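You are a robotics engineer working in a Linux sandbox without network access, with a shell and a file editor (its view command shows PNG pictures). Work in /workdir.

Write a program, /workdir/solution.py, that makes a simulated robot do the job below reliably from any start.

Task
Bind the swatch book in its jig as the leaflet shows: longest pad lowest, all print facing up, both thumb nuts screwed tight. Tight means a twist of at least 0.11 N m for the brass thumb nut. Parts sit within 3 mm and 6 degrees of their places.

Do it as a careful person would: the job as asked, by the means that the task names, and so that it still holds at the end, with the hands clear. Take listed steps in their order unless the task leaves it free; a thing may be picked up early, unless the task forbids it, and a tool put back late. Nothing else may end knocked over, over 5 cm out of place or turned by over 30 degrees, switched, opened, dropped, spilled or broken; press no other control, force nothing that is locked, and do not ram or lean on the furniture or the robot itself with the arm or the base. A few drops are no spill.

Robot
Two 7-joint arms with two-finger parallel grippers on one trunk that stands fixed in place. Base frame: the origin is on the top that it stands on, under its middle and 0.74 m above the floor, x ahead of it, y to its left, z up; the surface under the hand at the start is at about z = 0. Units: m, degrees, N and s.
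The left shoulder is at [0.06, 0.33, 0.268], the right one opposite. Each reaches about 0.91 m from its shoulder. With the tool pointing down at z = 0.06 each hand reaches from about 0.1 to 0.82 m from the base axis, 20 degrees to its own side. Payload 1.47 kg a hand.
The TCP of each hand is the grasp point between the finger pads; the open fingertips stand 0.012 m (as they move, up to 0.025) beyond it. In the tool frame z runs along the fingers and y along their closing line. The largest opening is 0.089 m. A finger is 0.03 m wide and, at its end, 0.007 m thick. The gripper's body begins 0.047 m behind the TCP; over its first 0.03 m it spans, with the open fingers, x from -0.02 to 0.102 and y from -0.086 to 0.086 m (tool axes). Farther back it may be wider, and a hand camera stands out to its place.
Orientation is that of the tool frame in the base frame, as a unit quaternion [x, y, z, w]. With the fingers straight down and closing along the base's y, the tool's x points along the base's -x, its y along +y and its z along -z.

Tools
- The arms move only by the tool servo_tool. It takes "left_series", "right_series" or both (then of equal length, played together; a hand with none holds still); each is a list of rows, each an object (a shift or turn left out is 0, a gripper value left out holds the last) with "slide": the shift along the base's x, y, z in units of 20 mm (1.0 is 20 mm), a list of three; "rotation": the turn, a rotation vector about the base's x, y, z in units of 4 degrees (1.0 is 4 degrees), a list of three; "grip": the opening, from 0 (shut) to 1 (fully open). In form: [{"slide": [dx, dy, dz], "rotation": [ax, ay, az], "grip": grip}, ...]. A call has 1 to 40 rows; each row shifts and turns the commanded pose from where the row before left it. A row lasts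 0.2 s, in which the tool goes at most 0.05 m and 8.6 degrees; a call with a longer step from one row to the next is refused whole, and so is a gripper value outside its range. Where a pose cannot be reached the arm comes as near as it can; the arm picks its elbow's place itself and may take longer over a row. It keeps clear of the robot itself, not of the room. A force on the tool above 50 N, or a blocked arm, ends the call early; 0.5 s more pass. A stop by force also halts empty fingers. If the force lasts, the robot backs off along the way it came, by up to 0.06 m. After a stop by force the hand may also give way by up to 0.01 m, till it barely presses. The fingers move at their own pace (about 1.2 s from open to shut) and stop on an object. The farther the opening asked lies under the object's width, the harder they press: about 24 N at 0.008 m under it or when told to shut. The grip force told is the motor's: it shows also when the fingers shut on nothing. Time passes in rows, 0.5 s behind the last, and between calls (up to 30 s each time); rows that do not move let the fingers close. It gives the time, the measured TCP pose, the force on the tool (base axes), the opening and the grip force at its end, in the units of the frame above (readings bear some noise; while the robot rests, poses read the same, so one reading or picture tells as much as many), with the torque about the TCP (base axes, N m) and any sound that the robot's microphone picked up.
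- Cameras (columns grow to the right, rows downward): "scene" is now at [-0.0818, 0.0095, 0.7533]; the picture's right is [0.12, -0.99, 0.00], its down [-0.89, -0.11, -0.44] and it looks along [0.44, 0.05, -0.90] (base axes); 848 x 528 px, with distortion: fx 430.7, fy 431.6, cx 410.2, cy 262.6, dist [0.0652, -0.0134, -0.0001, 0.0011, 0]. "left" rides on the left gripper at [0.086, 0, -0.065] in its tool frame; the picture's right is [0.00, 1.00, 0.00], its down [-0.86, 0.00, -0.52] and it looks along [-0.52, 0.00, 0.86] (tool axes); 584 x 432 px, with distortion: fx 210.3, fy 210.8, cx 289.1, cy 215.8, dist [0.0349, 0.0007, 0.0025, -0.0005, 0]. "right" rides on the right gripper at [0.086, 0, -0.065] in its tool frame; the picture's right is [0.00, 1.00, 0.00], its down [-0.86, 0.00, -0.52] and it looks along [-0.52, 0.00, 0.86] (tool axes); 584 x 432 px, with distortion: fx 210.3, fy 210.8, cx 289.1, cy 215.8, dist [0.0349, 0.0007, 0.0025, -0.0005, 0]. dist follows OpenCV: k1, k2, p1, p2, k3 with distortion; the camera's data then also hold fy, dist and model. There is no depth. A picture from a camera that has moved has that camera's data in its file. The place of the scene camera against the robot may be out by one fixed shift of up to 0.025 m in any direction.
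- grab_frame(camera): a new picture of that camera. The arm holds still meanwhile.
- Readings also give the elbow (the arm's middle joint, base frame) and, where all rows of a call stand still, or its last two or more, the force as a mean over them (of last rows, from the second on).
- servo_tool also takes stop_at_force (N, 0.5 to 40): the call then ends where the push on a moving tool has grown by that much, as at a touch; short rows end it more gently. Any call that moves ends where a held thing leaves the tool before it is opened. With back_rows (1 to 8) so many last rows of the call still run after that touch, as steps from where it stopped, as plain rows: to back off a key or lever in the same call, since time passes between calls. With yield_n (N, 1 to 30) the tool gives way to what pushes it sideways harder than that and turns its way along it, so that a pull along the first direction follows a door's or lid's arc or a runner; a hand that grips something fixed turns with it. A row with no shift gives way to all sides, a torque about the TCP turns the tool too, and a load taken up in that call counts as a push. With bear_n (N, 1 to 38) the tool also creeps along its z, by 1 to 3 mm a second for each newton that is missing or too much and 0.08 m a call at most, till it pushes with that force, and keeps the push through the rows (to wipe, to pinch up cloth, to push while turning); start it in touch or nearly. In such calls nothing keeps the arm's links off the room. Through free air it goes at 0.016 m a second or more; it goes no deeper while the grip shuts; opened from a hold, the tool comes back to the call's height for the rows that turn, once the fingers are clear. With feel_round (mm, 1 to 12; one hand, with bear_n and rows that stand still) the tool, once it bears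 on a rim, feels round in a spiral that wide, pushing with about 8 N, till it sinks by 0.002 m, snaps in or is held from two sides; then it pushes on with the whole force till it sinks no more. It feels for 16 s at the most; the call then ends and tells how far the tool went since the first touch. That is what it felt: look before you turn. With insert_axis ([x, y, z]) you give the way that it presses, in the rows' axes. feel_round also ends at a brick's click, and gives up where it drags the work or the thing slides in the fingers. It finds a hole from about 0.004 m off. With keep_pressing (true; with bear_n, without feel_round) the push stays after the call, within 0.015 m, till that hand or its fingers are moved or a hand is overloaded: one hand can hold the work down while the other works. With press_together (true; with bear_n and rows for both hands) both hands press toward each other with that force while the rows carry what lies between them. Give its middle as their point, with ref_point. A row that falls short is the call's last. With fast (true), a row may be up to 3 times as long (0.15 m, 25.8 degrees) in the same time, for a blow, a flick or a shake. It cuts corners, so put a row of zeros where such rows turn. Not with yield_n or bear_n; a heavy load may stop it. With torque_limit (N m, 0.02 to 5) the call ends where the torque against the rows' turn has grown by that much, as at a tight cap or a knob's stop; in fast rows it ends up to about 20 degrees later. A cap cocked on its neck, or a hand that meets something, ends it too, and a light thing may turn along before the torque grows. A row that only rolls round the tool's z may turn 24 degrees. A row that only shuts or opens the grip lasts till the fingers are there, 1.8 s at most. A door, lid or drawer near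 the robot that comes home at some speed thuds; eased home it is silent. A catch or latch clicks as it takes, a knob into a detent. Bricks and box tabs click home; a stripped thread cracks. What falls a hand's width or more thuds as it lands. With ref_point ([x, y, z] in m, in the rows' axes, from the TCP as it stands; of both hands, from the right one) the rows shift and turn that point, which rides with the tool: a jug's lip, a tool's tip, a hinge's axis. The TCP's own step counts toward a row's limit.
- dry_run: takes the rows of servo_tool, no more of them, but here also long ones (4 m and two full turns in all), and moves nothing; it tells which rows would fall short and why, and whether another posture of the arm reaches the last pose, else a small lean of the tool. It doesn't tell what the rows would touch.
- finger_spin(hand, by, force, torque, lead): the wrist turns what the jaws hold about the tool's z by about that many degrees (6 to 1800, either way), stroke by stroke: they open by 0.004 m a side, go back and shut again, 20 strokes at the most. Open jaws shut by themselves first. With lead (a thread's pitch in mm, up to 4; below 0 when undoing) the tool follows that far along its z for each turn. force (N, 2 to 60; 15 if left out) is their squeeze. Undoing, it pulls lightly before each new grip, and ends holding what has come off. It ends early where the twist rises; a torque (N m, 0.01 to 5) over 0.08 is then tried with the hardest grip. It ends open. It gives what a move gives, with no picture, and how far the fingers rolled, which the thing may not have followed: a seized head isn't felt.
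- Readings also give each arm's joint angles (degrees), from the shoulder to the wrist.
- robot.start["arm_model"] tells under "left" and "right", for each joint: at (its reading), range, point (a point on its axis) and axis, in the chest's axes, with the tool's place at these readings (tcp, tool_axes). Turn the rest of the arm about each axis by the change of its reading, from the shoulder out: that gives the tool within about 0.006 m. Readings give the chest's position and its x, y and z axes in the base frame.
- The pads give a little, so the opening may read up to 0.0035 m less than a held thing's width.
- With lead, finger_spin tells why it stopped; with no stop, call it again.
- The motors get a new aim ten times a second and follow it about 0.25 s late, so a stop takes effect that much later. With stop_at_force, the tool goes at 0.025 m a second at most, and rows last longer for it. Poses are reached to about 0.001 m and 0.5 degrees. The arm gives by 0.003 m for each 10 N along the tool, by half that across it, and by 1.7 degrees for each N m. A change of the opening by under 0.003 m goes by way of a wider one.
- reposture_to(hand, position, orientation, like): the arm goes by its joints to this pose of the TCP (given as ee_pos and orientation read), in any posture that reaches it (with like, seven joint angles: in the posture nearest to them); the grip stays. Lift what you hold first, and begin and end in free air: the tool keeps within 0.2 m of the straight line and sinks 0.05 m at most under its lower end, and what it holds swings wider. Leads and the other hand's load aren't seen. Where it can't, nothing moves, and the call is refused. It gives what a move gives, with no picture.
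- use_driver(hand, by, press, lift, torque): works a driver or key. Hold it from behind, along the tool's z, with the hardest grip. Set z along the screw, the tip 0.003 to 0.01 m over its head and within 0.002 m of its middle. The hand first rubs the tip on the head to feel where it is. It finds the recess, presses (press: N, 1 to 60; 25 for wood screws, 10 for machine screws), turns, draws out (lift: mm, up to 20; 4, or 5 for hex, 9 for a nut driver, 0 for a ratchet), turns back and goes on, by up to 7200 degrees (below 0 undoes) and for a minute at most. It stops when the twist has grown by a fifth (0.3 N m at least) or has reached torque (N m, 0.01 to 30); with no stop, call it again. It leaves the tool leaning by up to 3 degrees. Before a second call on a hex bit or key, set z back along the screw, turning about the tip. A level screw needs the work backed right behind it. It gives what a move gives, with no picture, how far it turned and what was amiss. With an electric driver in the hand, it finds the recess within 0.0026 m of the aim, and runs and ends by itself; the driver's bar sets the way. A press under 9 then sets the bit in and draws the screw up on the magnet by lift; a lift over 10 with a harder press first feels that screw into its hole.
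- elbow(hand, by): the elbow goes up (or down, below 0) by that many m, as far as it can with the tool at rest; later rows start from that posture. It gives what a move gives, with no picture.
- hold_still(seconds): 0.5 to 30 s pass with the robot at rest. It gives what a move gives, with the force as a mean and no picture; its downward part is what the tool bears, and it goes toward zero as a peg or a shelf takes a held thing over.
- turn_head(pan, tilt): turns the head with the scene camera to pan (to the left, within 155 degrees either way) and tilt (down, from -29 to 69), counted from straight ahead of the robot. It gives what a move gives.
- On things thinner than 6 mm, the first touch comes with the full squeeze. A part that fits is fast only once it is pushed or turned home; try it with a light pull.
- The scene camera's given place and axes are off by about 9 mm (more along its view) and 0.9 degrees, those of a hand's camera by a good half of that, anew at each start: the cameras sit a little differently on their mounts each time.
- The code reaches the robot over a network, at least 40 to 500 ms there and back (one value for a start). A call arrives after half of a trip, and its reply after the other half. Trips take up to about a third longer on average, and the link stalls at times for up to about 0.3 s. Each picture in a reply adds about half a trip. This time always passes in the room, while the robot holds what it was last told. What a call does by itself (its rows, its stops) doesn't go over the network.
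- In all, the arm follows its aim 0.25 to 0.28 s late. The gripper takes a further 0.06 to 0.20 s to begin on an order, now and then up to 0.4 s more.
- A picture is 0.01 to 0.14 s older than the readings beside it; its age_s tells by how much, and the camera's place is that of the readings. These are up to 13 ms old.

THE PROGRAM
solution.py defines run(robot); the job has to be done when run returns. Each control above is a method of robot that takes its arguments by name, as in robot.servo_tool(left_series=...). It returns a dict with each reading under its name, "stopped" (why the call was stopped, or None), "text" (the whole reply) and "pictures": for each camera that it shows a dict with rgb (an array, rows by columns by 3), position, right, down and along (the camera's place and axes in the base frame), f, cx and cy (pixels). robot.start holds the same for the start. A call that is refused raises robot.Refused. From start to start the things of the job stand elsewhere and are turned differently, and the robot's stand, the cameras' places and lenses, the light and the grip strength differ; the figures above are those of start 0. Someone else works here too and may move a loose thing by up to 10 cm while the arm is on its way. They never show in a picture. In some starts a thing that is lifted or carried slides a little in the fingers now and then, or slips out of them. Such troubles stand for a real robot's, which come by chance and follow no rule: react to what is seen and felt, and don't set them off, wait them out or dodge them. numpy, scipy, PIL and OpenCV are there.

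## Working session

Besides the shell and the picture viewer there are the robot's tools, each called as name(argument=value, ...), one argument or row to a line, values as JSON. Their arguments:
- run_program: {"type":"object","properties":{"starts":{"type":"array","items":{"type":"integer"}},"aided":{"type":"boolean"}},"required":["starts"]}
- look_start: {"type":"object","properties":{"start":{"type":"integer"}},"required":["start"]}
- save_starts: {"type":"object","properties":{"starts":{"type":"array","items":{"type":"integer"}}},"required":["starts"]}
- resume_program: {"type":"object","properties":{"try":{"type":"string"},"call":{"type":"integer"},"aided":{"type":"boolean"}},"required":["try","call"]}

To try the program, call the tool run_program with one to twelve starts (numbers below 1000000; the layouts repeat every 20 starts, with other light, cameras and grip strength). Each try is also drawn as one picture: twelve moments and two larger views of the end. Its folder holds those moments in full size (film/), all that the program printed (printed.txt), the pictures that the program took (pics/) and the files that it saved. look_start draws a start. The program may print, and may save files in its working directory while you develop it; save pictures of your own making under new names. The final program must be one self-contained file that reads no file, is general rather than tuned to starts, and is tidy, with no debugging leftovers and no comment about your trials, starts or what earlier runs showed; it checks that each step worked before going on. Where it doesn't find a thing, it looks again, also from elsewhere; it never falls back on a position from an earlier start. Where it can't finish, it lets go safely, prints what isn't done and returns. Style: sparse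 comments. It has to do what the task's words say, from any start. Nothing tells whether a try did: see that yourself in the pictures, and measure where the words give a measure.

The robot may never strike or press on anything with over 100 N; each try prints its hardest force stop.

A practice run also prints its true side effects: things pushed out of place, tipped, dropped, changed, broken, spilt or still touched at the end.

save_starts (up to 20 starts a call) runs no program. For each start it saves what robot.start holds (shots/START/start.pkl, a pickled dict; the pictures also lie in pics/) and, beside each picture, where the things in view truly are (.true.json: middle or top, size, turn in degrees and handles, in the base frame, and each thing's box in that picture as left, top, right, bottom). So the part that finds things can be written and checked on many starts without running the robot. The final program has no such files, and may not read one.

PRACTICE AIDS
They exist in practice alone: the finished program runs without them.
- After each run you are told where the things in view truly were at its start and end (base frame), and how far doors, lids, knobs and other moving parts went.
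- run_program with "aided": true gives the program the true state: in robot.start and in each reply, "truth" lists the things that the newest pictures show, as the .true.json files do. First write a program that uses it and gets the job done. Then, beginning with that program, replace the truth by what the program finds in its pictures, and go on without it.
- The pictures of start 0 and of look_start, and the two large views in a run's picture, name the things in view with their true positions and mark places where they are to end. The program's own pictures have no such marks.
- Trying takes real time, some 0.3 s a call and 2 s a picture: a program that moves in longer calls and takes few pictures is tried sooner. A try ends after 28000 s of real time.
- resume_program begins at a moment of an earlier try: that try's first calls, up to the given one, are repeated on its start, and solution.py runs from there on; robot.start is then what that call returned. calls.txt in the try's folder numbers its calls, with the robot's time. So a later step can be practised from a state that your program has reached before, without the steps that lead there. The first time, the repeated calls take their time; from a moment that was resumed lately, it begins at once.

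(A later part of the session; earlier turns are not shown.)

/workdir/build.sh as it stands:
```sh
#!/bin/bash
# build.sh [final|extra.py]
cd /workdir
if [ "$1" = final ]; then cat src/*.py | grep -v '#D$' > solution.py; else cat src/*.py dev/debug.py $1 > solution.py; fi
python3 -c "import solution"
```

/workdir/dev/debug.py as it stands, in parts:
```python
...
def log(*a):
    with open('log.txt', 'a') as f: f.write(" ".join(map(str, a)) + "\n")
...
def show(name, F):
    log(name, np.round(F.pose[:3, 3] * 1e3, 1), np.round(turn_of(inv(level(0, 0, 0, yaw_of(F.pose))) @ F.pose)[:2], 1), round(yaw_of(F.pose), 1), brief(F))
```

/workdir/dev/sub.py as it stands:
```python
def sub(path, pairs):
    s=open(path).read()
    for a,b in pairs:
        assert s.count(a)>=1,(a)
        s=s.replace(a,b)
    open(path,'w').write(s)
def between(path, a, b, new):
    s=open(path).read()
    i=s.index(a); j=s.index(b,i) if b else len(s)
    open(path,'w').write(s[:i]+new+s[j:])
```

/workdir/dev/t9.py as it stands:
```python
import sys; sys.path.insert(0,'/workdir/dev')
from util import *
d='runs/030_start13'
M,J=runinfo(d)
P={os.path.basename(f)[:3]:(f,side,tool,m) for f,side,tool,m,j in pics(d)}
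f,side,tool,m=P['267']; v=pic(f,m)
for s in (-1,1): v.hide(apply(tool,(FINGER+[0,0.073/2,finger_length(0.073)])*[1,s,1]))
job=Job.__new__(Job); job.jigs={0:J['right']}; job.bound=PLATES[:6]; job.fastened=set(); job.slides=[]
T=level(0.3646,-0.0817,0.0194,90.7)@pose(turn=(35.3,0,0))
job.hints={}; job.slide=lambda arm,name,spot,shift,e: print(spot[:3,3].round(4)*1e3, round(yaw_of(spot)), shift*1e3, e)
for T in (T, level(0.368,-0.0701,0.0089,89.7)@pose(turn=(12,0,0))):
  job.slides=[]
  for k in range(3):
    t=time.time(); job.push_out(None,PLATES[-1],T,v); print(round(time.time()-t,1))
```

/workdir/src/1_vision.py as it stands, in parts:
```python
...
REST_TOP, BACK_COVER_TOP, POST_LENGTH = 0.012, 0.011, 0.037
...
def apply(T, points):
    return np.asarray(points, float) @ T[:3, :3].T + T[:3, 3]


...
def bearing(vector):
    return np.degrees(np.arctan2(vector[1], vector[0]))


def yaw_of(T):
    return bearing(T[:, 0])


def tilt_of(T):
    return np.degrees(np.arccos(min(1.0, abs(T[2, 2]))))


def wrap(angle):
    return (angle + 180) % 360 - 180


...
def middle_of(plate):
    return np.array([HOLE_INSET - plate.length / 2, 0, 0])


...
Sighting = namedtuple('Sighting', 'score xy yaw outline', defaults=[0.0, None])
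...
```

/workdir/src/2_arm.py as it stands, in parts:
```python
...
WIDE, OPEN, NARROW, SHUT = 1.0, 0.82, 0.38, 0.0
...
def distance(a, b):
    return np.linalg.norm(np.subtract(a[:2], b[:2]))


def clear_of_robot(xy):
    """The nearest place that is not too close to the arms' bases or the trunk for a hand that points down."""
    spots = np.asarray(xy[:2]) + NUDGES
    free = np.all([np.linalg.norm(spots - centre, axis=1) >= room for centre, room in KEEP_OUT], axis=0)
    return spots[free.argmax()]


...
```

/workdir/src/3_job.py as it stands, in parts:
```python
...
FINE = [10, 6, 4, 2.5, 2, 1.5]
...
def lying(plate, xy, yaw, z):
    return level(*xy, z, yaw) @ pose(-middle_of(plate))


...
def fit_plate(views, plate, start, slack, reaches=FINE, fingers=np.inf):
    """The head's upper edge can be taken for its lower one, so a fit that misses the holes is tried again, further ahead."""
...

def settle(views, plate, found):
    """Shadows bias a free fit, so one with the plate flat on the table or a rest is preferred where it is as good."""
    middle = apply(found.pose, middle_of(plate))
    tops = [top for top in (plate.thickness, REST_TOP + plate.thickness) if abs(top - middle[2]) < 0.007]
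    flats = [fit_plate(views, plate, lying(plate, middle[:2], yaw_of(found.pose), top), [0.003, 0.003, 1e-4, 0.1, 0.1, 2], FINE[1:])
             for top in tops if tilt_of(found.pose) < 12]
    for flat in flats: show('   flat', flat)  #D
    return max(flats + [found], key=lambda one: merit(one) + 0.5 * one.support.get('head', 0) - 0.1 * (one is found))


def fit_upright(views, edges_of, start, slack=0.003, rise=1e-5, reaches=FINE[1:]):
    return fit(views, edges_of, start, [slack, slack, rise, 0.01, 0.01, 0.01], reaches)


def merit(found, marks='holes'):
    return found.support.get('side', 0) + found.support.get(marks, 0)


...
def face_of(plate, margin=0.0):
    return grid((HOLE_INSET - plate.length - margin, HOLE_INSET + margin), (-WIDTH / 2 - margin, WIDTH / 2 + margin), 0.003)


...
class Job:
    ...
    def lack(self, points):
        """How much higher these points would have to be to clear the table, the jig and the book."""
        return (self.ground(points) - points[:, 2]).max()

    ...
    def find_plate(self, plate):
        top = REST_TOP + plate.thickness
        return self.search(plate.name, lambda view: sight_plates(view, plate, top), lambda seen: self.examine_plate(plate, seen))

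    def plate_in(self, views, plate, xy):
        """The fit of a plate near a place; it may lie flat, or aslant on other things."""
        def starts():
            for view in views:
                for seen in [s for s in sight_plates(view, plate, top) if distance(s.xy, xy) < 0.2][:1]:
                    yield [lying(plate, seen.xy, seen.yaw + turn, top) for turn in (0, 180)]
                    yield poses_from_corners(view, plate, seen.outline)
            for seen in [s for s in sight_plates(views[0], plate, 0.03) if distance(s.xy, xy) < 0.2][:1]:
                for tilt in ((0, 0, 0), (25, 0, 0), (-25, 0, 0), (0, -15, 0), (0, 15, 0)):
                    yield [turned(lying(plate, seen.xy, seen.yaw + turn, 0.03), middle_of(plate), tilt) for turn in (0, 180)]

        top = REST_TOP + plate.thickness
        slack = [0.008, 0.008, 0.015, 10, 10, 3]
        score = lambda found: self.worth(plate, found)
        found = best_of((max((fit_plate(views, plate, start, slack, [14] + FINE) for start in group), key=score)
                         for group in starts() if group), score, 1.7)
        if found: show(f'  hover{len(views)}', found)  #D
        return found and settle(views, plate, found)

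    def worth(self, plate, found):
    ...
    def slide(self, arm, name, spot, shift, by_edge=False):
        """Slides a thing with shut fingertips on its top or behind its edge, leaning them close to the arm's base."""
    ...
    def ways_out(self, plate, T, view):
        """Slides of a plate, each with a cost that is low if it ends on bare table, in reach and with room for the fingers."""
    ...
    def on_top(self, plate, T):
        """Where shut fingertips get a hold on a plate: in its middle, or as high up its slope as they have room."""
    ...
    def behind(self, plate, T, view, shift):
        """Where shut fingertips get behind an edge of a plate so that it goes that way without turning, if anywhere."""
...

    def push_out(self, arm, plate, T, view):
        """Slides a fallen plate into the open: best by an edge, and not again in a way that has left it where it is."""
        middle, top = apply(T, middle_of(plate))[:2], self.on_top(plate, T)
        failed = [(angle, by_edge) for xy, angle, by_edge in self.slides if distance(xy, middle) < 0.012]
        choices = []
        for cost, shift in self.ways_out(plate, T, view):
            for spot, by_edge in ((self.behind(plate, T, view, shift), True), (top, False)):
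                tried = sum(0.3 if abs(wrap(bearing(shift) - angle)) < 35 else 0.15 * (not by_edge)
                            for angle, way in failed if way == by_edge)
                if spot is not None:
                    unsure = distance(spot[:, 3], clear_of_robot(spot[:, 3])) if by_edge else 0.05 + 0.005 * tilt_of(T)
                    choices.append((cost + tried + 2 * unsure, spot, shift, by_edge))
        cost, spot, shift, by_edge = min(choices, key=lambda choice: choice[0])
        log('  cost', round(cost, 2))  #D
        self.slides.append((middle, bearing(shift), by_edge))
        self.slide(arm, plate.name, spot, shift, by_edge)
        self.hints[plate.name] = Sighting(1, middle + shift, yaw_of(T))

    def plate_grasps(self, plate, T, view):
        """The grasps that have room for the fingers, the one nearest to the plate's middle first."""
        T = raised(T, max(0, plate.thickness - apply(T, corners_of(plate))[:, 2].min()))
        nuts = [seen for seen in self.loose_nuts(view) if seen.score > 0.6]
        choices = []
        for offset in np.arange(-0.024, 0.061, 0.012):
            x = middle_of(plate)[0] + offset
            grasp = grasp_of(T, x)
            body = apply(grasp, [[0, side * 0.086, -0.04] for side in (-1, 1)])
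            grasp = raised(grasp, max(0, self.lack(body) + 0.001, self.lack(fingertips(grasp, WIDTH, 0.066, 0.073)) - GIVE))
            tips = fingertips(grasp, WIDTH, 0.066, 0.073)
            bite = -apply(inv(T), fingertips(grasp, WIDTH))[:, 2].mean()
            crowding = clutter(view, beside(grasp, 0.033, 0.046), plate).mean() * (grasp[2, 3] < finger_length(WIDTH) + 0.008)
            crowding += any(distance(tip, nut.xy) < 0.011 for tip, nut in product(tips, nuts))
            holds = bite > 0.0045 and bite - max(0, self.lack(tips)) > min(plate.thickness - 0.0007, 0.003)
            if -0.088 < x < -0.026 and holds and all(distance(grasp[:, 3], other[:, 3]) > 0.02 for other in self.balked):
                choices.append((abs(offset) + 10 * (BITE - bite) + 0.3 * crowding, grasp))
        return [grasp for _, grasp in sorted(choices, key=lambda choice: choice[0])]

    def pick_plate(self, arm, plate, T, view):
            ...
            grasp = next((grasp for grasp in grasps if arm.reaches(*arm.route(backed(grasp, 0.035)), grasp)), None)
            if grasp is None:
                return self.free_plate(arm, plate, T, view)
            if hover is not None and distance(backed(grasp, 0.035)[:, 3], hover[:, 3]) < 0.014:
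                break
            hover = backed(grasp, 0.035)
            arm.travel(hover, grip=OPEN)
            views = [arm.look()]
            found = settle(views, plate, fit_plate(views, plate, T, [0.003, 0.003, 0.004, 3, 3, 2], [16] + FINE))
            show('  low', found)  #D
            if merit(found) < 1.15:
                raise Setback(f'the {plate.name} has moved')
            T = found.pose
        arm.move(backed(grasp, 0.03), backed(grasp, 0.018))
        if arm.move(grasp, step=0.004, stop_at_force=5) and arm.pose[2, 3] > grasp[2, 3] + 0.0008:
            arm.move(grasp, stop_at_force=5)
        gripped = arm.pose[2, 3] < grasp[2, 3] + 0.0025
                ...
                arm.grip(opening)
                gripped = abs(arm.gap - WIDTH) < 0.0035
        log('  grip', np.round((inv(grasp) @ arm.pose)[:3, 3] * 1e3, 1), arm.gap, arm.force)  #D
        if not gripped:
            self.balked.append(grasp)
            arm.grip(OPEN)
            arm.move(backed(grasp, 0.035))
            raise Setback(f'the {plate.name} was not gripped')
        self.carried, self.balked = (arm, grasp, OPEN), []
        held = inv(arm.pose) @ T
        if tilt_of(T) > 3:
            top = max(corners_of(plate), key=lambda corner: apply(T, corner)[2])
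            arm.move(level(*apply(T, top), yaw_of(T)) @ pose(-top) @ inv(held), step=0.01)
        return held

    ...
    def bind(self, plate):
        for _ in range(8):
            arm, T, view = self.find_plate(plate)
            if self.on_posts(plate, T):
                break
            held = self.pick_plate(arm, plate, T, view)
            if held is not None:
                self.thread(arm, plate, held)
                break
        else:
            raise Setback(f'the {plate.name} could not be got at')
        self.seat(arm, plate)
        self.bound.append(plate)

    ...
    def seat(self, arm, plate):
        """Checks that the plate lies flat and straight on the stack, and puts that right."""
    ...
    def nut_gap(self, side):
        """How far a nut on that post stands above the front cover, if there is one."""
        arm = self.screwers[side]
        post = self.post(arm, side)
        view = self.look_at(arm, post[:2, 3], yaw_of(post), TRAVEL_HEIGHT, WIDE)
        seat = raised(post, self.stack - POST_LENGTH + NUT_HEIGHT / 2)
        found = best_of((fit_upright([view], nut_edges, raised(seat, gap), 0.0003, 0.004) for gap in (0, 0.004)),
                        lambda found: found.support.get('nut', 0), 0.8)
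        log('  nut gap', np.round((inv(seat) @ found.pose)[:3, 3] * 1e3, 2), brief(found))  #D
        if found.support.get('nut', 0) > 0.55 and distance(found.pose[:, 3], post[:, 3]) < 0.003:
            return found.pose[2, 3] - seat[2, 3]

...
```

```bash
cd /workdir; cat > dev/rec.sh <<'EOF'
#!/bin/bash
grep -E "DROP|slide|push|SETBACK .|grip|hover2|seat|pressed" $1/log.txt | grep -v stopped | sed -E 's/ +/ /g; s/array//g; s/ calls//; s/\[ /[/g; s/^ seat.*/ seat/; s/^ pressed.*/ press/; s/^ grip \[[^]]*\] ([0-9.]+).*/ grip \1/; s/^ hover2 \[[-0-9. ]+ ([-0-9.]+) ?\] (\[.*\]).*/ h2 z\1 \2/; s/^ (slide|push) [a-z]+ [a-z]+ \[[-0-9. ]+ ([-0-9.]+) ?\]/ \1 z\2/; s/SETBACK the [a-z]+ (pad|cover)/!!/; s/ (pad|cover) / /' | cut -c1-75 | awk '/DROP/{printf "\n"} {printf "%s |", $0}' | cut -c1-${2:-420}; echo
EOF
for s in 13 4 8; do dev/rec.sh runs/036_start$s; done
```

```text
 grip 0.0581 |
DROP purple 0 [(([-84., 2., 2.]), -91.0, 0, [0.011, 0.016])] | seat | seat | grip 0.0579 |
DROP blue 0 [(([195., -125., 3.]), -83.0, 0, [0.012, 0.017])] | grip 0.058 |
DROP blue 1 [(([198., -104., 3.]), -76.0, 0, [0.012, 0.017])] | grip 0.0578 | seat | grip 0.0578 |
DROP green 0 [(([-5., 57., 1.]), -91.0, 20, [0.0, 0.024])] | h2 z16.6 [25. 0.] | push z0.021 [-0.056 0.022] | h2 z12.6 [-15.1 0.5] | slide z0.021 [-0.059 0.011] | grip 0.0579 |
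DROP green 1 [(([-56., 11., 28.]), -80.0, 12, [0.02, 0.058])] | h2 z55.2 [-1. -11.] | grip 0.0578 | seat | grip 0.0579 |
DROP yellow 0 [(([-155., -5., 15.]), -77.0, 13, [0.006, 0.046])] | h2 z42.2 [-4.6 -12.3] | grip 0.0581 |
DROP yellow 1 [(([-64., 64., -2.]), -88.0, 11, [0.0, 0.017])] | h2 z12.8 [16.1 -0.6] | slide z0.02 [-0.075 0.039] | grip 0.0578 | seat | grip 0.0579 |
DROP orange 0 [(([-38., -2., 32.]), -79.0, 10, [0.029, 0.058])] | h2 z55.2 [-3.1 -9.8] | grip 0.058 |
DROP orange 1 [(([10., -67., -3.]), -80.0, 12, [0.0, 0.016])] | h2 z11.1 [11.7 0.3] | push z0.014 [0.01 0.059] | h2 z9.8 [8.2 0.9] | slide z0.015 [0.041 0.044] | grip 0.058 | seat | grip 0.0579 |
DROP pink 0 [(([-494., 160., 1.]), -80.0, 10, [0.0, 0.023])] | h2 z21.4 [-1.5 -9.5] | grip 0.058 |
DROP pink 1 [(([-535., 152., -3.]), -73.0, 6, [0.0, 0.017])] | h2 z15.5 [-0.8 -5.9] | grip 0.058 |!! slipped out of the fingers | h2 z8.4 [-0.3 12.9] | grip 0.0579 | seat | h2 z15.6 [0. -0.] | grip 0.0581 |
DROP front 0 [(([-139., -123., 3.]), -60.0, 0, [0.012, 0.015])] | grip 0.0582 |
DROP front 1 [(([-64., -53., 7.]), -91.0, 35, [0.0, 0.036])] | h2 z19. [34.5 -0.3] | push z0.012 [0.048 0.131] | h2 z9.1 [12.4 -0.9] | slide z0.014 [0.046 0.039] | h2 z12.4 [13.5 -1.9] | push z0.012 [0.049 0.131] | h2 z8.5 [12.4 -0.2] | slide z0.014 [0.038 0.014] | h2 z9.9 [12.8 -0.2] | push z0.009 [0.019 0.108] | slide z0.003 [0.043 0.073] | h2 z8.7 [12.3 -0.2] | push z0.009 [0.038 0.103] | h2 z8.5 [12. -0.3] | push

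 grip 0.0581 |
DROP purple 0 [(([-83., -1., 19.]), -90.0, 9, [0.011, 0.048])] | h2 z46.8 [-2.1 -8.9] | seat |!! is not seated on the stack | h2 z46.1 [-0.9 -8.8] | seat | press | press | seat | grip 0.0579 |
DROP blue 0 [(([-39., -10., 29.]), -96.0, 14, [0.016, 0.065])] | h2 z61.2 [-0.3 -13.5] | grip 0.0576 |
DROP blue 1 [(([-69., -13., 25.]), -87.0, 12, [0.016, 0.057])] | h2 z54.2 [-1.7 -11.1] | grip 0.0578 | seat | slide z0.017 [0.064 -0.034] | slide z0.016 [0.066 -0.035] | grip 0.0581 |
DROP green 0 [(([-20., 6., 34.]), -87.0, 16, [0.02, 0.07])] | h2 z65.2 [-1.3 -14.8] | grip 0.0586 |
DROP green 1 [(([-65., -0., 23.]), -90.0, 8, [0.02, 0.048])] | h2 z46.3 [-1.9 -7.3] | seat | press | seat | grip 0.0578 |
DROP yellow 0 [(([-76., -12., 16.]), -91.0, 0, [0.024, 0.029])] | grip 0.0578 |
DROP yellow 1 [(([-53., -10., 29.]), -112.0, 11, [0.024, 0.056])] | h2 z53.8 [-0.4 -10.5] | grip 0.0581 | seat | grip 0.0582 |
DROP orange 0 [(([34., -13., 22.]), -94.0, 29, [0.0, 0.066])] | h2 z12.5 [-2.3 29. ] | grip 0.0538 |!! was not gripped | h2 z11.7 [-0.6 29.2] | push z0.03 [0.136 0.034] | h2 z11.1 [9.7 3.2] | grip 0.0582 |
DROP orange 1 [(([-80., 75., -4.]), -91.0, 8, [0.0, 0.013])] | slide z0.005 [-0.025 0.031] | grip 0.0581 | seat | grip 0.0581 |
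DROP pink 0 [(([-74., -3., 25.]), -85.0, 0, [0.033, 0.038])] | grip 0.0579 |
DROP pink 1 [(([-38., -1., 25.]), -90.0, 0, [0.033, 0.038])] | seat | grip 0.0577 |
DROP front 0 [(([-132., -113., 3.]), -135.0, 0, [0.012, 0.015])] | grip 0.0581 |
DROP front 1 [(([-181., -73., 4.]), -139.0, 12, [0.005, 0.025])] | h2 z18.6 [11.1 -4. ] | grip 0.058 | seat | press | seat |SETBACK end of test |

 grip 0.0581 |
DROP purple 0 [(([-185., 11., 2.]), -86.0, 0, [0.011, 0.016])] | grip 0.0578 |
DROP purple 1 [(([-58., 55., -1.]), -93.0, 13, [0.0, 0.02])] | h2 z14.3 [-15.8 -0.4] | grip 0.0581 | seat | grip 0.0581 |
DROP blue 0 [(([-59., 1., 26.]), -103.0, 12, [0.016, 0.059])] | h2 z54.5 [-0.5 -11.8] | grip 0.058 |
DROP blue 1 [(([-39., -42., 4.]), -108.0, 13, [0.0, 0.029])] | h2 z13.1 [12. 3.9] | grip 0.0579 | seat | grip 0.058 |
DROP green 0 [(([215., 42., 6.]), -74.0, 3, [0.012, 0.023])] | grip 0.0455 |!! was not gripped | grip 0.0583 |
DROP green 1 [(([-61., 4., 27.]), -96.0, 11, [0.02, 0.057])] | h2 z52.8 [-0.8 -10.4] | grip 0.0579 | seat | grip 0.0581 |
DROP yellow 0 [(([-153., -20., 15.]), -83.0, 13, [0.007, 0.045])] | h2 z40. [-1.9 -11.5] | grip 0.058 |
DROP yellow 1 [(([-131., -55., 4.]), -90.0, 26, [0.0, 0.029])] | h2 z16.1 [25.8 0.8] | push z0.025 [0.056 -0.02 ] | h2 z14.3 [21. 0.6] | push z0.014 [0.031 -0.177] | h2 z11. [9.3 -0.6] | grip 0.0587 | seat | grip 0.0581 |
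DROP orange 0 [(([37., -4., 21.]), -90.0, 28, [0.0, 0.064])] | h2 z13. [-1.1 27.5] | grip 0.058 |
DROP orange 1 [(([30., 53., -1.]), -109.0, 16, [0.0, 0.02])] | h2 z14.8 [20.7 0.2] | push z0.014 [-0.002 0.085] | h2 z11.9 [-13.9 0.6] | grip 0.0578 | seat | grip 0.0579 |
DROP pink 0 [(([-89., 14., 25.]), -101.0, 0, [0.033, 0.038])] | grip 0.0578 |
DROP pink 1 [(([4., -53., 8.]), -86.0, 37, [0.0, 0.038])] | h2 z22.3 [37.1 1.1] | push z0.034 [0.023 0.082] | h2 z19.2 [30.8 0.6] | push z0.012 [0.019 0.057] | h2 z9.1 [9.6 0.5] | grip 0.058 | seat | grip 0.0579 |
DROP front 0 [(([-41., -49., 10.]), -90.0, 43, [0.0, 0.042])] | h2 z22.1 [42.8 -0.2] | push z0.012 [0.024 0.138] | h2 z8.6 [11.9 0.3] | push z0.001 [0.007 0.11 ] | grip 0.0582 |
DROP front 1 [(([-29., -0., 28.]), -90.0, 0, [0.038, 0.041])] | seat | press | seat |SETBACK end of test |
```

```bash
cd /workdir && awk '/DROP front cover 1/{f=1} f' runs/036_start13/log.txt | grep -E "hover2|push|slide|dragged|cost|SETB|grip" | grep -v stopped | sed -E 's/ +/ /g; s/front cover //' | cut -c1-70 | awk '/cost/{printf "\n"} {printf "%s |", $0}' | cut -c1-260
```

```text
SETBACK  | hover2 [364.7 -76. 19. ] [34.5 -0.3] 89.8 he0.81 ho0.89 si0.99 ta0.97 |
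 cost 0.37 | push [ 0.36 -0.162 0.012] [0.048 0.131] | dragged 0 [0.048 0.13 0.001] [-0.3 -0.5 -0.4] | hover2 [369. -60.4 9.1] [12.4 -0.9] 90.2 he0.72 ho0.72 si0.70 ta0.97 |
 cost 0.29 | slide [ 0.353 -0.084 0.014] [0.046 0.039] | dragged 0 [ 0.045 0.038 -0.011] [-0.8 -0.9 3.8] | hover2 [369.9 -58. 12.4] [13.5 -1.9] 89.7 he0.53 ho0.68 si0.64 ta0.97 |
 cost 0.18 | push [ 0.365 -0.144 0.012] [0.049 0.131] | dragged 0 [ 0.049 0.131 -0. ] [ 1. -0.3 -0.8] | hover2 [373. -46. 8.5] [12.4 -0.2] 89.9 he0.67 ho0.84 si0.97 ta1.00 |
 cost 0.27 | slide [ 0.354 -0.075 0.014] [0.038 0.014] | dragged 0 [ 0.038 0.014 -0.009] [-1.4 -1.6 3.9] | hover2 [373.5 -45.4 9.9] [12.8 -0.2] 90.0 he0.89 ho0.71 si0.98 ta0.97 |
 cost 0.15 | push [ 0.371 -0.131 0.009] [0.019 0.108] | dragged 0 [-0.001 -0.002 -0.001] [-1.1 0.7 -1.3] |
 cost 0.34 | slide [ 0.371 -0.077 0.003] [0.043 0.073] | dragged 0 [ 0.044 0.072 -0.003] [-1.7 -2.1 5.4] | hover2 [374.2 -44.3 8.7] [12.3 -0.2] 89.8 he0.67 ho0.86 si1.00 ta1.00 |
 cost 0.41 | push [ 0.37 -0.13 0.009] [0.038 0.103] | dragged 0 [0.039 0.102 0.001] [ 0.1 -0.7 -0.5] | hover2 [375.6 -30.1 8.5] [12. -0.3] 89.8 he0.78 ho0.75 si0.96 ta1.00 |
 cost 0.09 | push [ 0.371 -0.116 0.009] [0.029 0.08 ] | dragged 0 [ 0.028 0.08 -0. ] [ 0.8 0. -0.2] |SETBACK the could not be got at | hover2 [381.7 15.7 6.1] [9. 0.1] 89.5 he0.67 ho0.70 si0.97 ta1.00 |
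 cost 0.06 | push [ 0.389 -0.07 0.001] [-0.01 0.059] | dragged 0 [-0.01 0.059 -0. ] [0.6 0.1 0.1] | grip [ 0.4 0.1 -1.8] 0.0578 [-0.3 -0.1 3.1] |SETBACK end of test |
```

```bash
cd /workdir && python3 - <<'EOF'
import sys; sys.path.insert(0,'dev')
from sub import sub, between
s=open('src/3_job.py').read()
def cut(a,b,new):
    global s
    i=s.index(a); j=s.index(b,i); s=s[:i]+new+s[j:]
cut('def settle(','def fit_upright(','')
cut('    def push_out(self','    def plate_grasps(','''    def push_out(self, arm, plate, T, view):
        """Slides a fallen plate into the open: best by an edge, and not again in a way that has not done it."""
        top, choices = self.on_top(plate, T), []
        for cost, shift in self.ways_out(plate, T, view):
            edge = self.behind(plate, T, view, shift)
            choices.append((cost + 0.1 + 0.01 * tilt_of(T) + 0.12 * sum(not old[2] for old in self.slides), top, shift, False))
            if edge is not None:
                slanting = abs(wrap(2 * (bearing(shift) - yaw_of(edge) - 90))) / 2 * (edge[2, 3] > 0.002)
                choices.append((cost + 0.006 * slanting + 2 * distance(edge[:, 3], clear_of_robot(edge[:, 3])), edge, shift, True))
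        alike = lambda a, b: a[2] == b[2] and abs(a[0] - b[0])[2, 3] < 0.005 and abs(wrap(bearing(a[1]) - bearing(b[1]))) < 25
        cost, *slide = min(choices, key=lambda choice: choice[0] + 0.2 * sum(alike(choice[1:], old) for old in self.slides))
        log('  cost', round(cost, 2))  #D
        self.slides.append(slide)
        self.slide(arm, plate.name, *slide)
        self.hints[plate.name] = Sighting(1, apply(T, middle_of(plate))[:2] + slide[1], yaw_of(T))

''')
open('src/3_job.py','w').write(s)
sub('src/3_job.py', [
('''        return found and settle(views, plate, found)
''','''        return found and self.settle(views, plate, found)

    def settle(self, views, plate, found):
        """Shadows bias a free fit, so one with the plate flat on the table or a rest is preferred where it is as good."""
        middle = apply(found.pose, middle_of(plate))
        starts = [lying(plate, middle[:2], yaw_of(found.pose), z + plate.thickness) for z in (0, REST_TOP)]
        flats = [fit_plate(views, plate, T, [0.003, 0.003, 1e-4, 0.1, 0.1, 2], FINE[1:]) for T in starts
                 if tilt_of(found.pose) < 12 and abs(T[2, 3] - middle[2]) < 0.007 and self.lack(apply(T, face_of(plate, -0.005))) < 0]
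        for flat in flats: show('   flat', flat)  #D
        return max(flats + [found], key=lambda one: merit(one) + 0.5 * one.support.get('head', 0) - 0.1 * (one is found))
'''),
('found = settle(views, plate, fit_plate','found = self.settle(views, plate, fit_plate'),
('self.carried, self.balked = (arm, grasp, OPEN), []','self.carried, self.balked, self.slides = (arm, grasp, OPEN), [], []'),
('''        for _ in range(8):
            arm, T, view = self.find_plate(plate)''','''        for _ in range(12):
            arm, T, view = self.find_plate(plate)'''),
])
EOF
python3 dev/t9.py; ./build.sh
```

```text
  cost 0.37
[ 363.7 -167.7   11.8] 1 [ 22.62 138.16] True
1.0
  cost 0.56
[ 346.8 -155.9   36.2] 91 [53.83 95.93] False
1.0
  cost 0.37
[ 363.7 -167.7   11.8] 1 [ 22.62 138.16] True
1.0
  cost 0.29
[351.4 -99.   13.7] 90 [46.16 38.33] False
1.1
  cost 0.58
[ 379.5 -156.2    0.8] 0 [  0.94 180.  ] True
1.2
  cost 0.41
[351.4 -99.   13.7] 90 [46.16 38.33] False
1.2
```

run_program(
  starts=[20,21,22,23,24,25],
)

```text
start 20: the program ran to its end; ended at 925 s after 401 calls; force stops 0; side effects: none; picture: runs/037_start20/film.png
truly, at the start (base frame, m): purple card pad middle [0.244, -0.213, 0.014], turned -71.0 degrees; blue card pad middle [0.421, 0.391, 0.014], turned -99.0 degrees; green card pad middle [0.244, 0.421, 0.014], turned -99.0 degrees; yellow card pad middle [0.329, -0.184, 0.014], turned -71.0 degrees; orange card pad middle [0.332, 0.406, 0.014], turned -99.0 degrees; pink card pad middle [0.159, -0.243, 0.014], turned -71.0 degrees; front cover middle [0.428, 0.129, 0.014], turned -90.0 degrees; brass thumb nut middle [0.304, 0.303, 0.007], turned -125.0 degrees; brass thumb nut middle [0.464, -0.026, 0.007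], turned -40.0 degrees; leaflet middle [0.663, 0.054, 0.133], turned -87.0 degrees; card rest middle [0.332, 0.406, 0.006], turned -99.0 degrees; cover rest middle [0.428, 0.129, 0.006], turned -90.0 degrees; back cover middle [0.31, 0.07, 0.028], turned -90.0 degrees; cover board carton middle [0.7, 0.51, 0.045], turned -88.0 degrees; binding post carton middle [0.68, -0.36, 0.025], turned -95.0 degrees; card rest middle [0.244, -0.213, 0.006], turned -71.0 degrees
truly, at the end (base frame, m): purple card pad middle [0.31, 0.074, 0.013], turned -90.0 degrees; blue card pad middle [0.311, 0.083, 0.018], turned -90.0 degrees; green card pad middle [0.311, 0.092, 0.022], turned -90.0 degrees; yellow card pad middle [0.312, 0.102, 0.027], turned -89.0 degrees; orange card pad middle [0.312, 0.112, 0.031], turned -89.0 degrees; pink card pad middle [0.312, 0.121, 0.036], turned -89.0 degrees; front cover middle [0.311, 0.13, 0.039], turned -89.0 degrees; brass thumb nut middle [0.329, 0.159, 0.047], turned -58.0 degrees; brass thumb nut middle [0.291, 0.16, 0.047], turned -94.0 degrees; card rest middle [0.332, 0.406, 0.006], turned -99.0 degrees
Setback: the blue pad slipped out of the fingers
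Setback: the blue pad slipped out of the fingers
Setback: the blue pad slipped out of the fingers
Setback: the green pad slipped out of the fingers
Setback: the yellow pad slipped out of the fingers
The swatch book is bound and both thumb nuts are tight.

start 21: the program ran to its end; ended at 807 s after 336 calls; force stops 0; side effects: none; picture: runs/037_start21/film.png
truly, at the start (base frame, m): purple card pad middle [0.295, -0.314, 0.014], turned -100.0 degrees; blue card pad middle [0.37, 0.271, 0.014], turned -99.0 degrees; green card pad middle [0.192, 0.298, 0.014], turned -99.0 degrees; yellow card pad middle [0.384, -0.329, 0.014], turned -100.0 degrees; orange card pad middle [0.281, 0.285, 0.014], turned -99.0 degrees; pink card pad middle [0.206, -0.299, 0.014], turned -100.0 degrees; front cover middle [0.404, -0.02, 0.014], turned -116.0 degrees; brass thumb nut middle [0.192, 0.039, 0.007], turned 143.0 degrees; brass thumb nut middle [0.36, 0.439, 0.007], turned 137.0 degrees; leaflet middle [0.6, -0.038, 0.133], turned -88.0 degrees; cover rest middle [0.404, -0.02, 0.006], turned -116.0 degrees; cover board carton middle [0.65, 0.46, 0.045], turned -88.0 degrees; back cover middle [0.26, 0.02, 0.028], turned -90.0 degrees; card rest middle [0.281, 0.285, 0.006], turned -99.0 degrees; card rest middle [0.295, -0.314, 0.006], turned -100.0 degrees
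truly, at the end (base frame, m): purple card pad middle [0.26, 0.024, 0.013], turned -90.0 degrees; blue card pad middle [0.26, 0.033, 0.018], turned -90.0 degrees; green card pad middle [0.26, 0.042, 0.022], turned -90.0 degrees; yellow card pad middle [0.26, 0.052, 0.027], turned -90.0 degrees; orange card pad middle [0.26, 0.062, 0.031], turned -90.0 degrees; pink card pad middle [0.26, 0.071, 0.036], turned -90.0 degrees; front cover middle [0.26, 0.08, 0.039], turned -90.0 degrees; brass thumb nut middle [0.241, 0.109, 0.047], turned -147.0 degrees; brass thumb nut middle [0.279, 0.109, 0.047], turned 141.0 degrees
The swatch book is bound and both thumb nuts are tight.

start 22: the program ran to its end; ended at 873 s after 350 calls; force stops 0; side effects: none; picture: runs/037_start22/film.png
truly, at the start (base frame, m): purple card pad middle [0.355, -0.357, 0.014], turned -119.0 degrees; blue card pad middle [0.453, 0.114, 0.014], turned -118.0 degrees; green card pad middle [0.295, 0.199, 0.014], turned -118.0 degrees; yellow card pad middle [0.433, -0.401, 0.014], turned -119.0 degrees; orange card pad middle [0.374, 0.156, 0.014], turned -118.0 degrees; pink card pad middle [0.276, -0.313, 0.014], turned -119.0 degrees; front cover middle [0.46, -0.109, 0.014], turned -60.0 degrees; brass thumb nut middle [0.186, 0.012, 0.007], turned -76.0 degrees; brass thumb nut middle [0.152, -0.099, 0.007], turned 150.0 degrees; card rest middle [0.374, 0.156, 0.006], turned -118.0 degrees; cover rest middle [0.46, -0.109, 0.006], turned -60.0 degrees; leaflet middle [0.662, -0.17, 0.133], turned -89.0 degrees; card rest middle [0.355, -0.357, 0.006], turned -119.0 degrees; back cover middle [0.31, -0.08, 0.028], turned -90.0 degrees; cover board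 carton middle [0.7, 0.36, 0.045], turned -88.0 degrees
truly, at the end (base frame, m): purple card pad middle [0.31, -0.077, 0.013], turned -90.0 degrees; blue card pad middle [0.31, -0.067, 0.018], turned -90.0 degrees; green card pad middle [0.31, -0.058, 0.022], turned -90.0 degrees; yellow card pad middle [0.31, -0.048, 0.027], turned -90.0 degrees; orange card pad middle [0.31, -0.039, 0.031], turned -90.0 degrees; pink card pad middle [0.311, -0.029, 0.036], turned -90.0 degrees; front cover middle [0.311, -0.019, 0.039], turned -90.0 degrees; brass thumb nut middle [0.292, 0.01, 0.047], turned -2.0 degrees; brass thumb nut middle [0.33, 0.009, 0.047], turned -143.0 degrees; card rest middle [0.355, -0.357, 0.006], turned -119.0 degrees
Setback: the blue pad slipped out of the fingers
Setback: the thumb nut slipped out of the fingers
The swatch book is bound and both thumb nuts are tight.

start 23: the program ran to its end; ended at 998 s after 383 calls; force stops 0; side effects: none; picture: runs/037_start23/film.png
truly, at the start (base frame, m): purple card pad middle [0.245, -0.181, 0.014], turned -89.0 degrees; blue card pad middle [0.376, 0.302, 0.014], turned -93.0 degrees; green card pad middle [0.196, 0.31, 0.014], turned -93.0 degrees; yellow card pad middle [0.335, -0.18, 0.014], turned -89.0 degrees; orange card pad middle [0.286, 0.306, 0.014], turned -93.0 degrees; pink card pad middle [0.155, -0.181, 0.014], turned -89.0 degrees; front cover middle [0.467, -0.009, 0.014], turned -64.0 degrees; brass thumb nut middle [0.438, 0.091, 0.007], turned -78.0 degrees; brass thumb nut middle [0.502, 0.128, 0.007], turned -31.0 degrees; cover rest middle [0.467, -0.009, 0.006], turned -64.0 degrees; card rest middle [0.286, 0.306, 0.006], turned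 -93.0 degrees; leaflet middle [0.668, 0.147, 0.133], turned -90.0 degrees; cover board carton middle [0.7, 0.51, 0.045], turned -88.0 degrees; back cover middle [0.31, 0.07, 0.028], turned -90.0 degrees; binding post carton middle [0.68, -0.36, 0.025], turned -95.0 degrees; card rest middle [0.245, -0.181, 0.006], turned -89.0 degrees
truly, at the end (base frame, m): purple card pad middle [0.312, 0.073, 0.013], turned -89.0 degrees; blue card pad middle [0.312, 0.083, 0.018], turned -89.0 degrees; green card pad middle [0.312, 0.092, 0.022], turned -89.0 degrees; yellow card pad middle [0.311, 0.102, 0.027], turned -89.0 degrees; orange card pad middle [0.311, 0.112, 0.031], turned -90.0 degrees; pink card pad middle [0.311, 0.121, 0.036], turned -90.0 degrees; front cover middle [0.311, 0.131, 0.039], turned -89.0 degrees; brass thumb nut middle [0.291, 0.16, 0.047], turned 106.0 degrees; brass thumb nut middle [0.329, 0.159, 0.047], turned 154.0 degrees
Setback: the green pad was not gripped
Setback: the green pad was not gripped
Setback: the green pad was not gripped
Setback: the green pad was not gripped
The swatch book is bound and both thumb nuts are tight.

start 24: the program ran to its end; ended at 913 s after 334 calls; force stops 0; side effects: none; picture: runs/037_start24/film.png
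truly, at the start (base frame, m): purple card pad middle [0.419, -0.298, 0.014], turned -77.0 degrees; blue card pad middle [0.365, 0.282, 0.014], turned -118.0 degrees; green card pad middle [0.206, 0.367, 0.014], turned -118.0 degrees; yellow card pad middle [0.507, -0.278, 0.014], turned -77.0 degrees; orange card pad middle [0.285, 0.325, 0.014], turned -118.0 degrees; pink card pad middle [0.332, -0.318, 0.014], turned -77.0 degrees; front cover middle [0.439, -0.03, 0.014], turned -111.0 degrees; brass thumb nut middle [0.512, -0.005, 0.007], turned 134.0 degrees; brass thumb nut middle [0.5, 0.123, 0.007], turned -41.0 degrees; cover rest middle [0.439, -0.03, 0.006], turned -111.0 degrees; card rest middle [0.285, 0.325, 0.006], turned -118.0 degrees; leaflet middle [0.655, 0.034, 0.133], turned -90.0 degrees; card rest middle [0.419, -0.298, 0.006], turned -77.0 degrees; back cover middle [0.31, 0.02, 0.028], turned -90.0 degrees; cover board carton middle [0.7, 0.46, 0.045], turned -88.0 degrees
truly, at the end (base frame, m): purple card pad middle [0.311, 0.024, 0.013], turned -90.0 degrees; blue card pad middle [0.31, 0.033, 0.018], turned -90.0 degrees; green card pad middle [0.31, 0.042, 0.022], turned -91.0 degrees; yellow card pad middle [0.311, 0.052, 0.027], turned -90.0 degrees; orange card pad middle [0.311, 0.061, 0.031], turned -90.0 degrees; pink card pad middle [0.311, 0.071, 0.036], turned -90.0 degrees; front cover middle [0.311, 0.08, 0.039], turned -90.0 degrees; brass thumb nut middle [0.292, 0.109, 0.047], turned -7.0 degrees; brass thumb nut middle [0.33, 0.109, 0.047], turned 176.0 degrees
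The swatch book is bound and both thumb nuts are tight.

start 25: the program ran to its end; ended at 867 s after 340 calls; force stops 0; side effects: none; picture: runs/037_start25/film.png
truly, at the start (base frame, m): purple card pad middle [0.451, -0.236, 0.014], turned -94.0 degrees; blue card pad middle [0.374, 0.371, 0.014], turned -78.0 degrees; green card pad middle [0.198, 0.334, 0.014], turned -78.0 degrees; yellow card pad middle [0.541, -0.242, 0.014], turned -94.0 degrees; orange card pad middle [0.286, 0.352, 0.014], turned -78.0 degrees; pink card pad middle [0.361, -0.23, 0.014], turned -94.0 degrees; front cover middle [0.468, 0.022, 0.014], turned -97.0 degrees; brass thumb nut middle [0.328, -0.13, 0.007], turned 130.0 degrees; brass thumb nut middle [0.38, -0.042, 0.007], turned 151.0 degrees; cover rest middle [0.468, 0.022, 0.006], turned -97.0 degrees; back cover middle [0.31, 0.07, 0.028], turned -90.0 degrees; card rest middle [0.451, -0.236, 0.006], turned -94.0 degrees; card rest middle [0.286, 0.352, 0.006], turned -78.0 degrees; leaflet middle [0.645, 0.106, 0.133], turned -96.0 degrees; cover board carton middle [0.7, 0.51, 0.045], turned -88.0 degrees
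truly, at the end (base frame, m): purple card pad middle [0.311, 0.073, 0.013], turned -89.0 degrees; blue card pad middle [0.311, 0.083, 0.018], turned -89.0 degrees; green card pad middle [0.311, 0.092, 0.022], turned -89.0 degrees; yellow card pad middle [0.311, 0.102, 0.027], turned -89.0 degrees; orange card pad middle [0.311, 0.111, 0.031], turned -89.0 degrees; pink card pad middle [0.311, 0.121, 0.036], turned -89.0 degrees; front cover middle [0.31, 0.13, 0.039], turned -90.0 degrees; brass thumb nut middle [0.329, 0.159, 0.047], turned -163.0 degrees; brass thumb nut middle [0.291, 0.159, 0.047], turned 35.0 degrees; card rest middle [0.286, 0.352, 0.006], turned -78.0 degrees
The swatch book is bound and both thumb nuts are tight.
```

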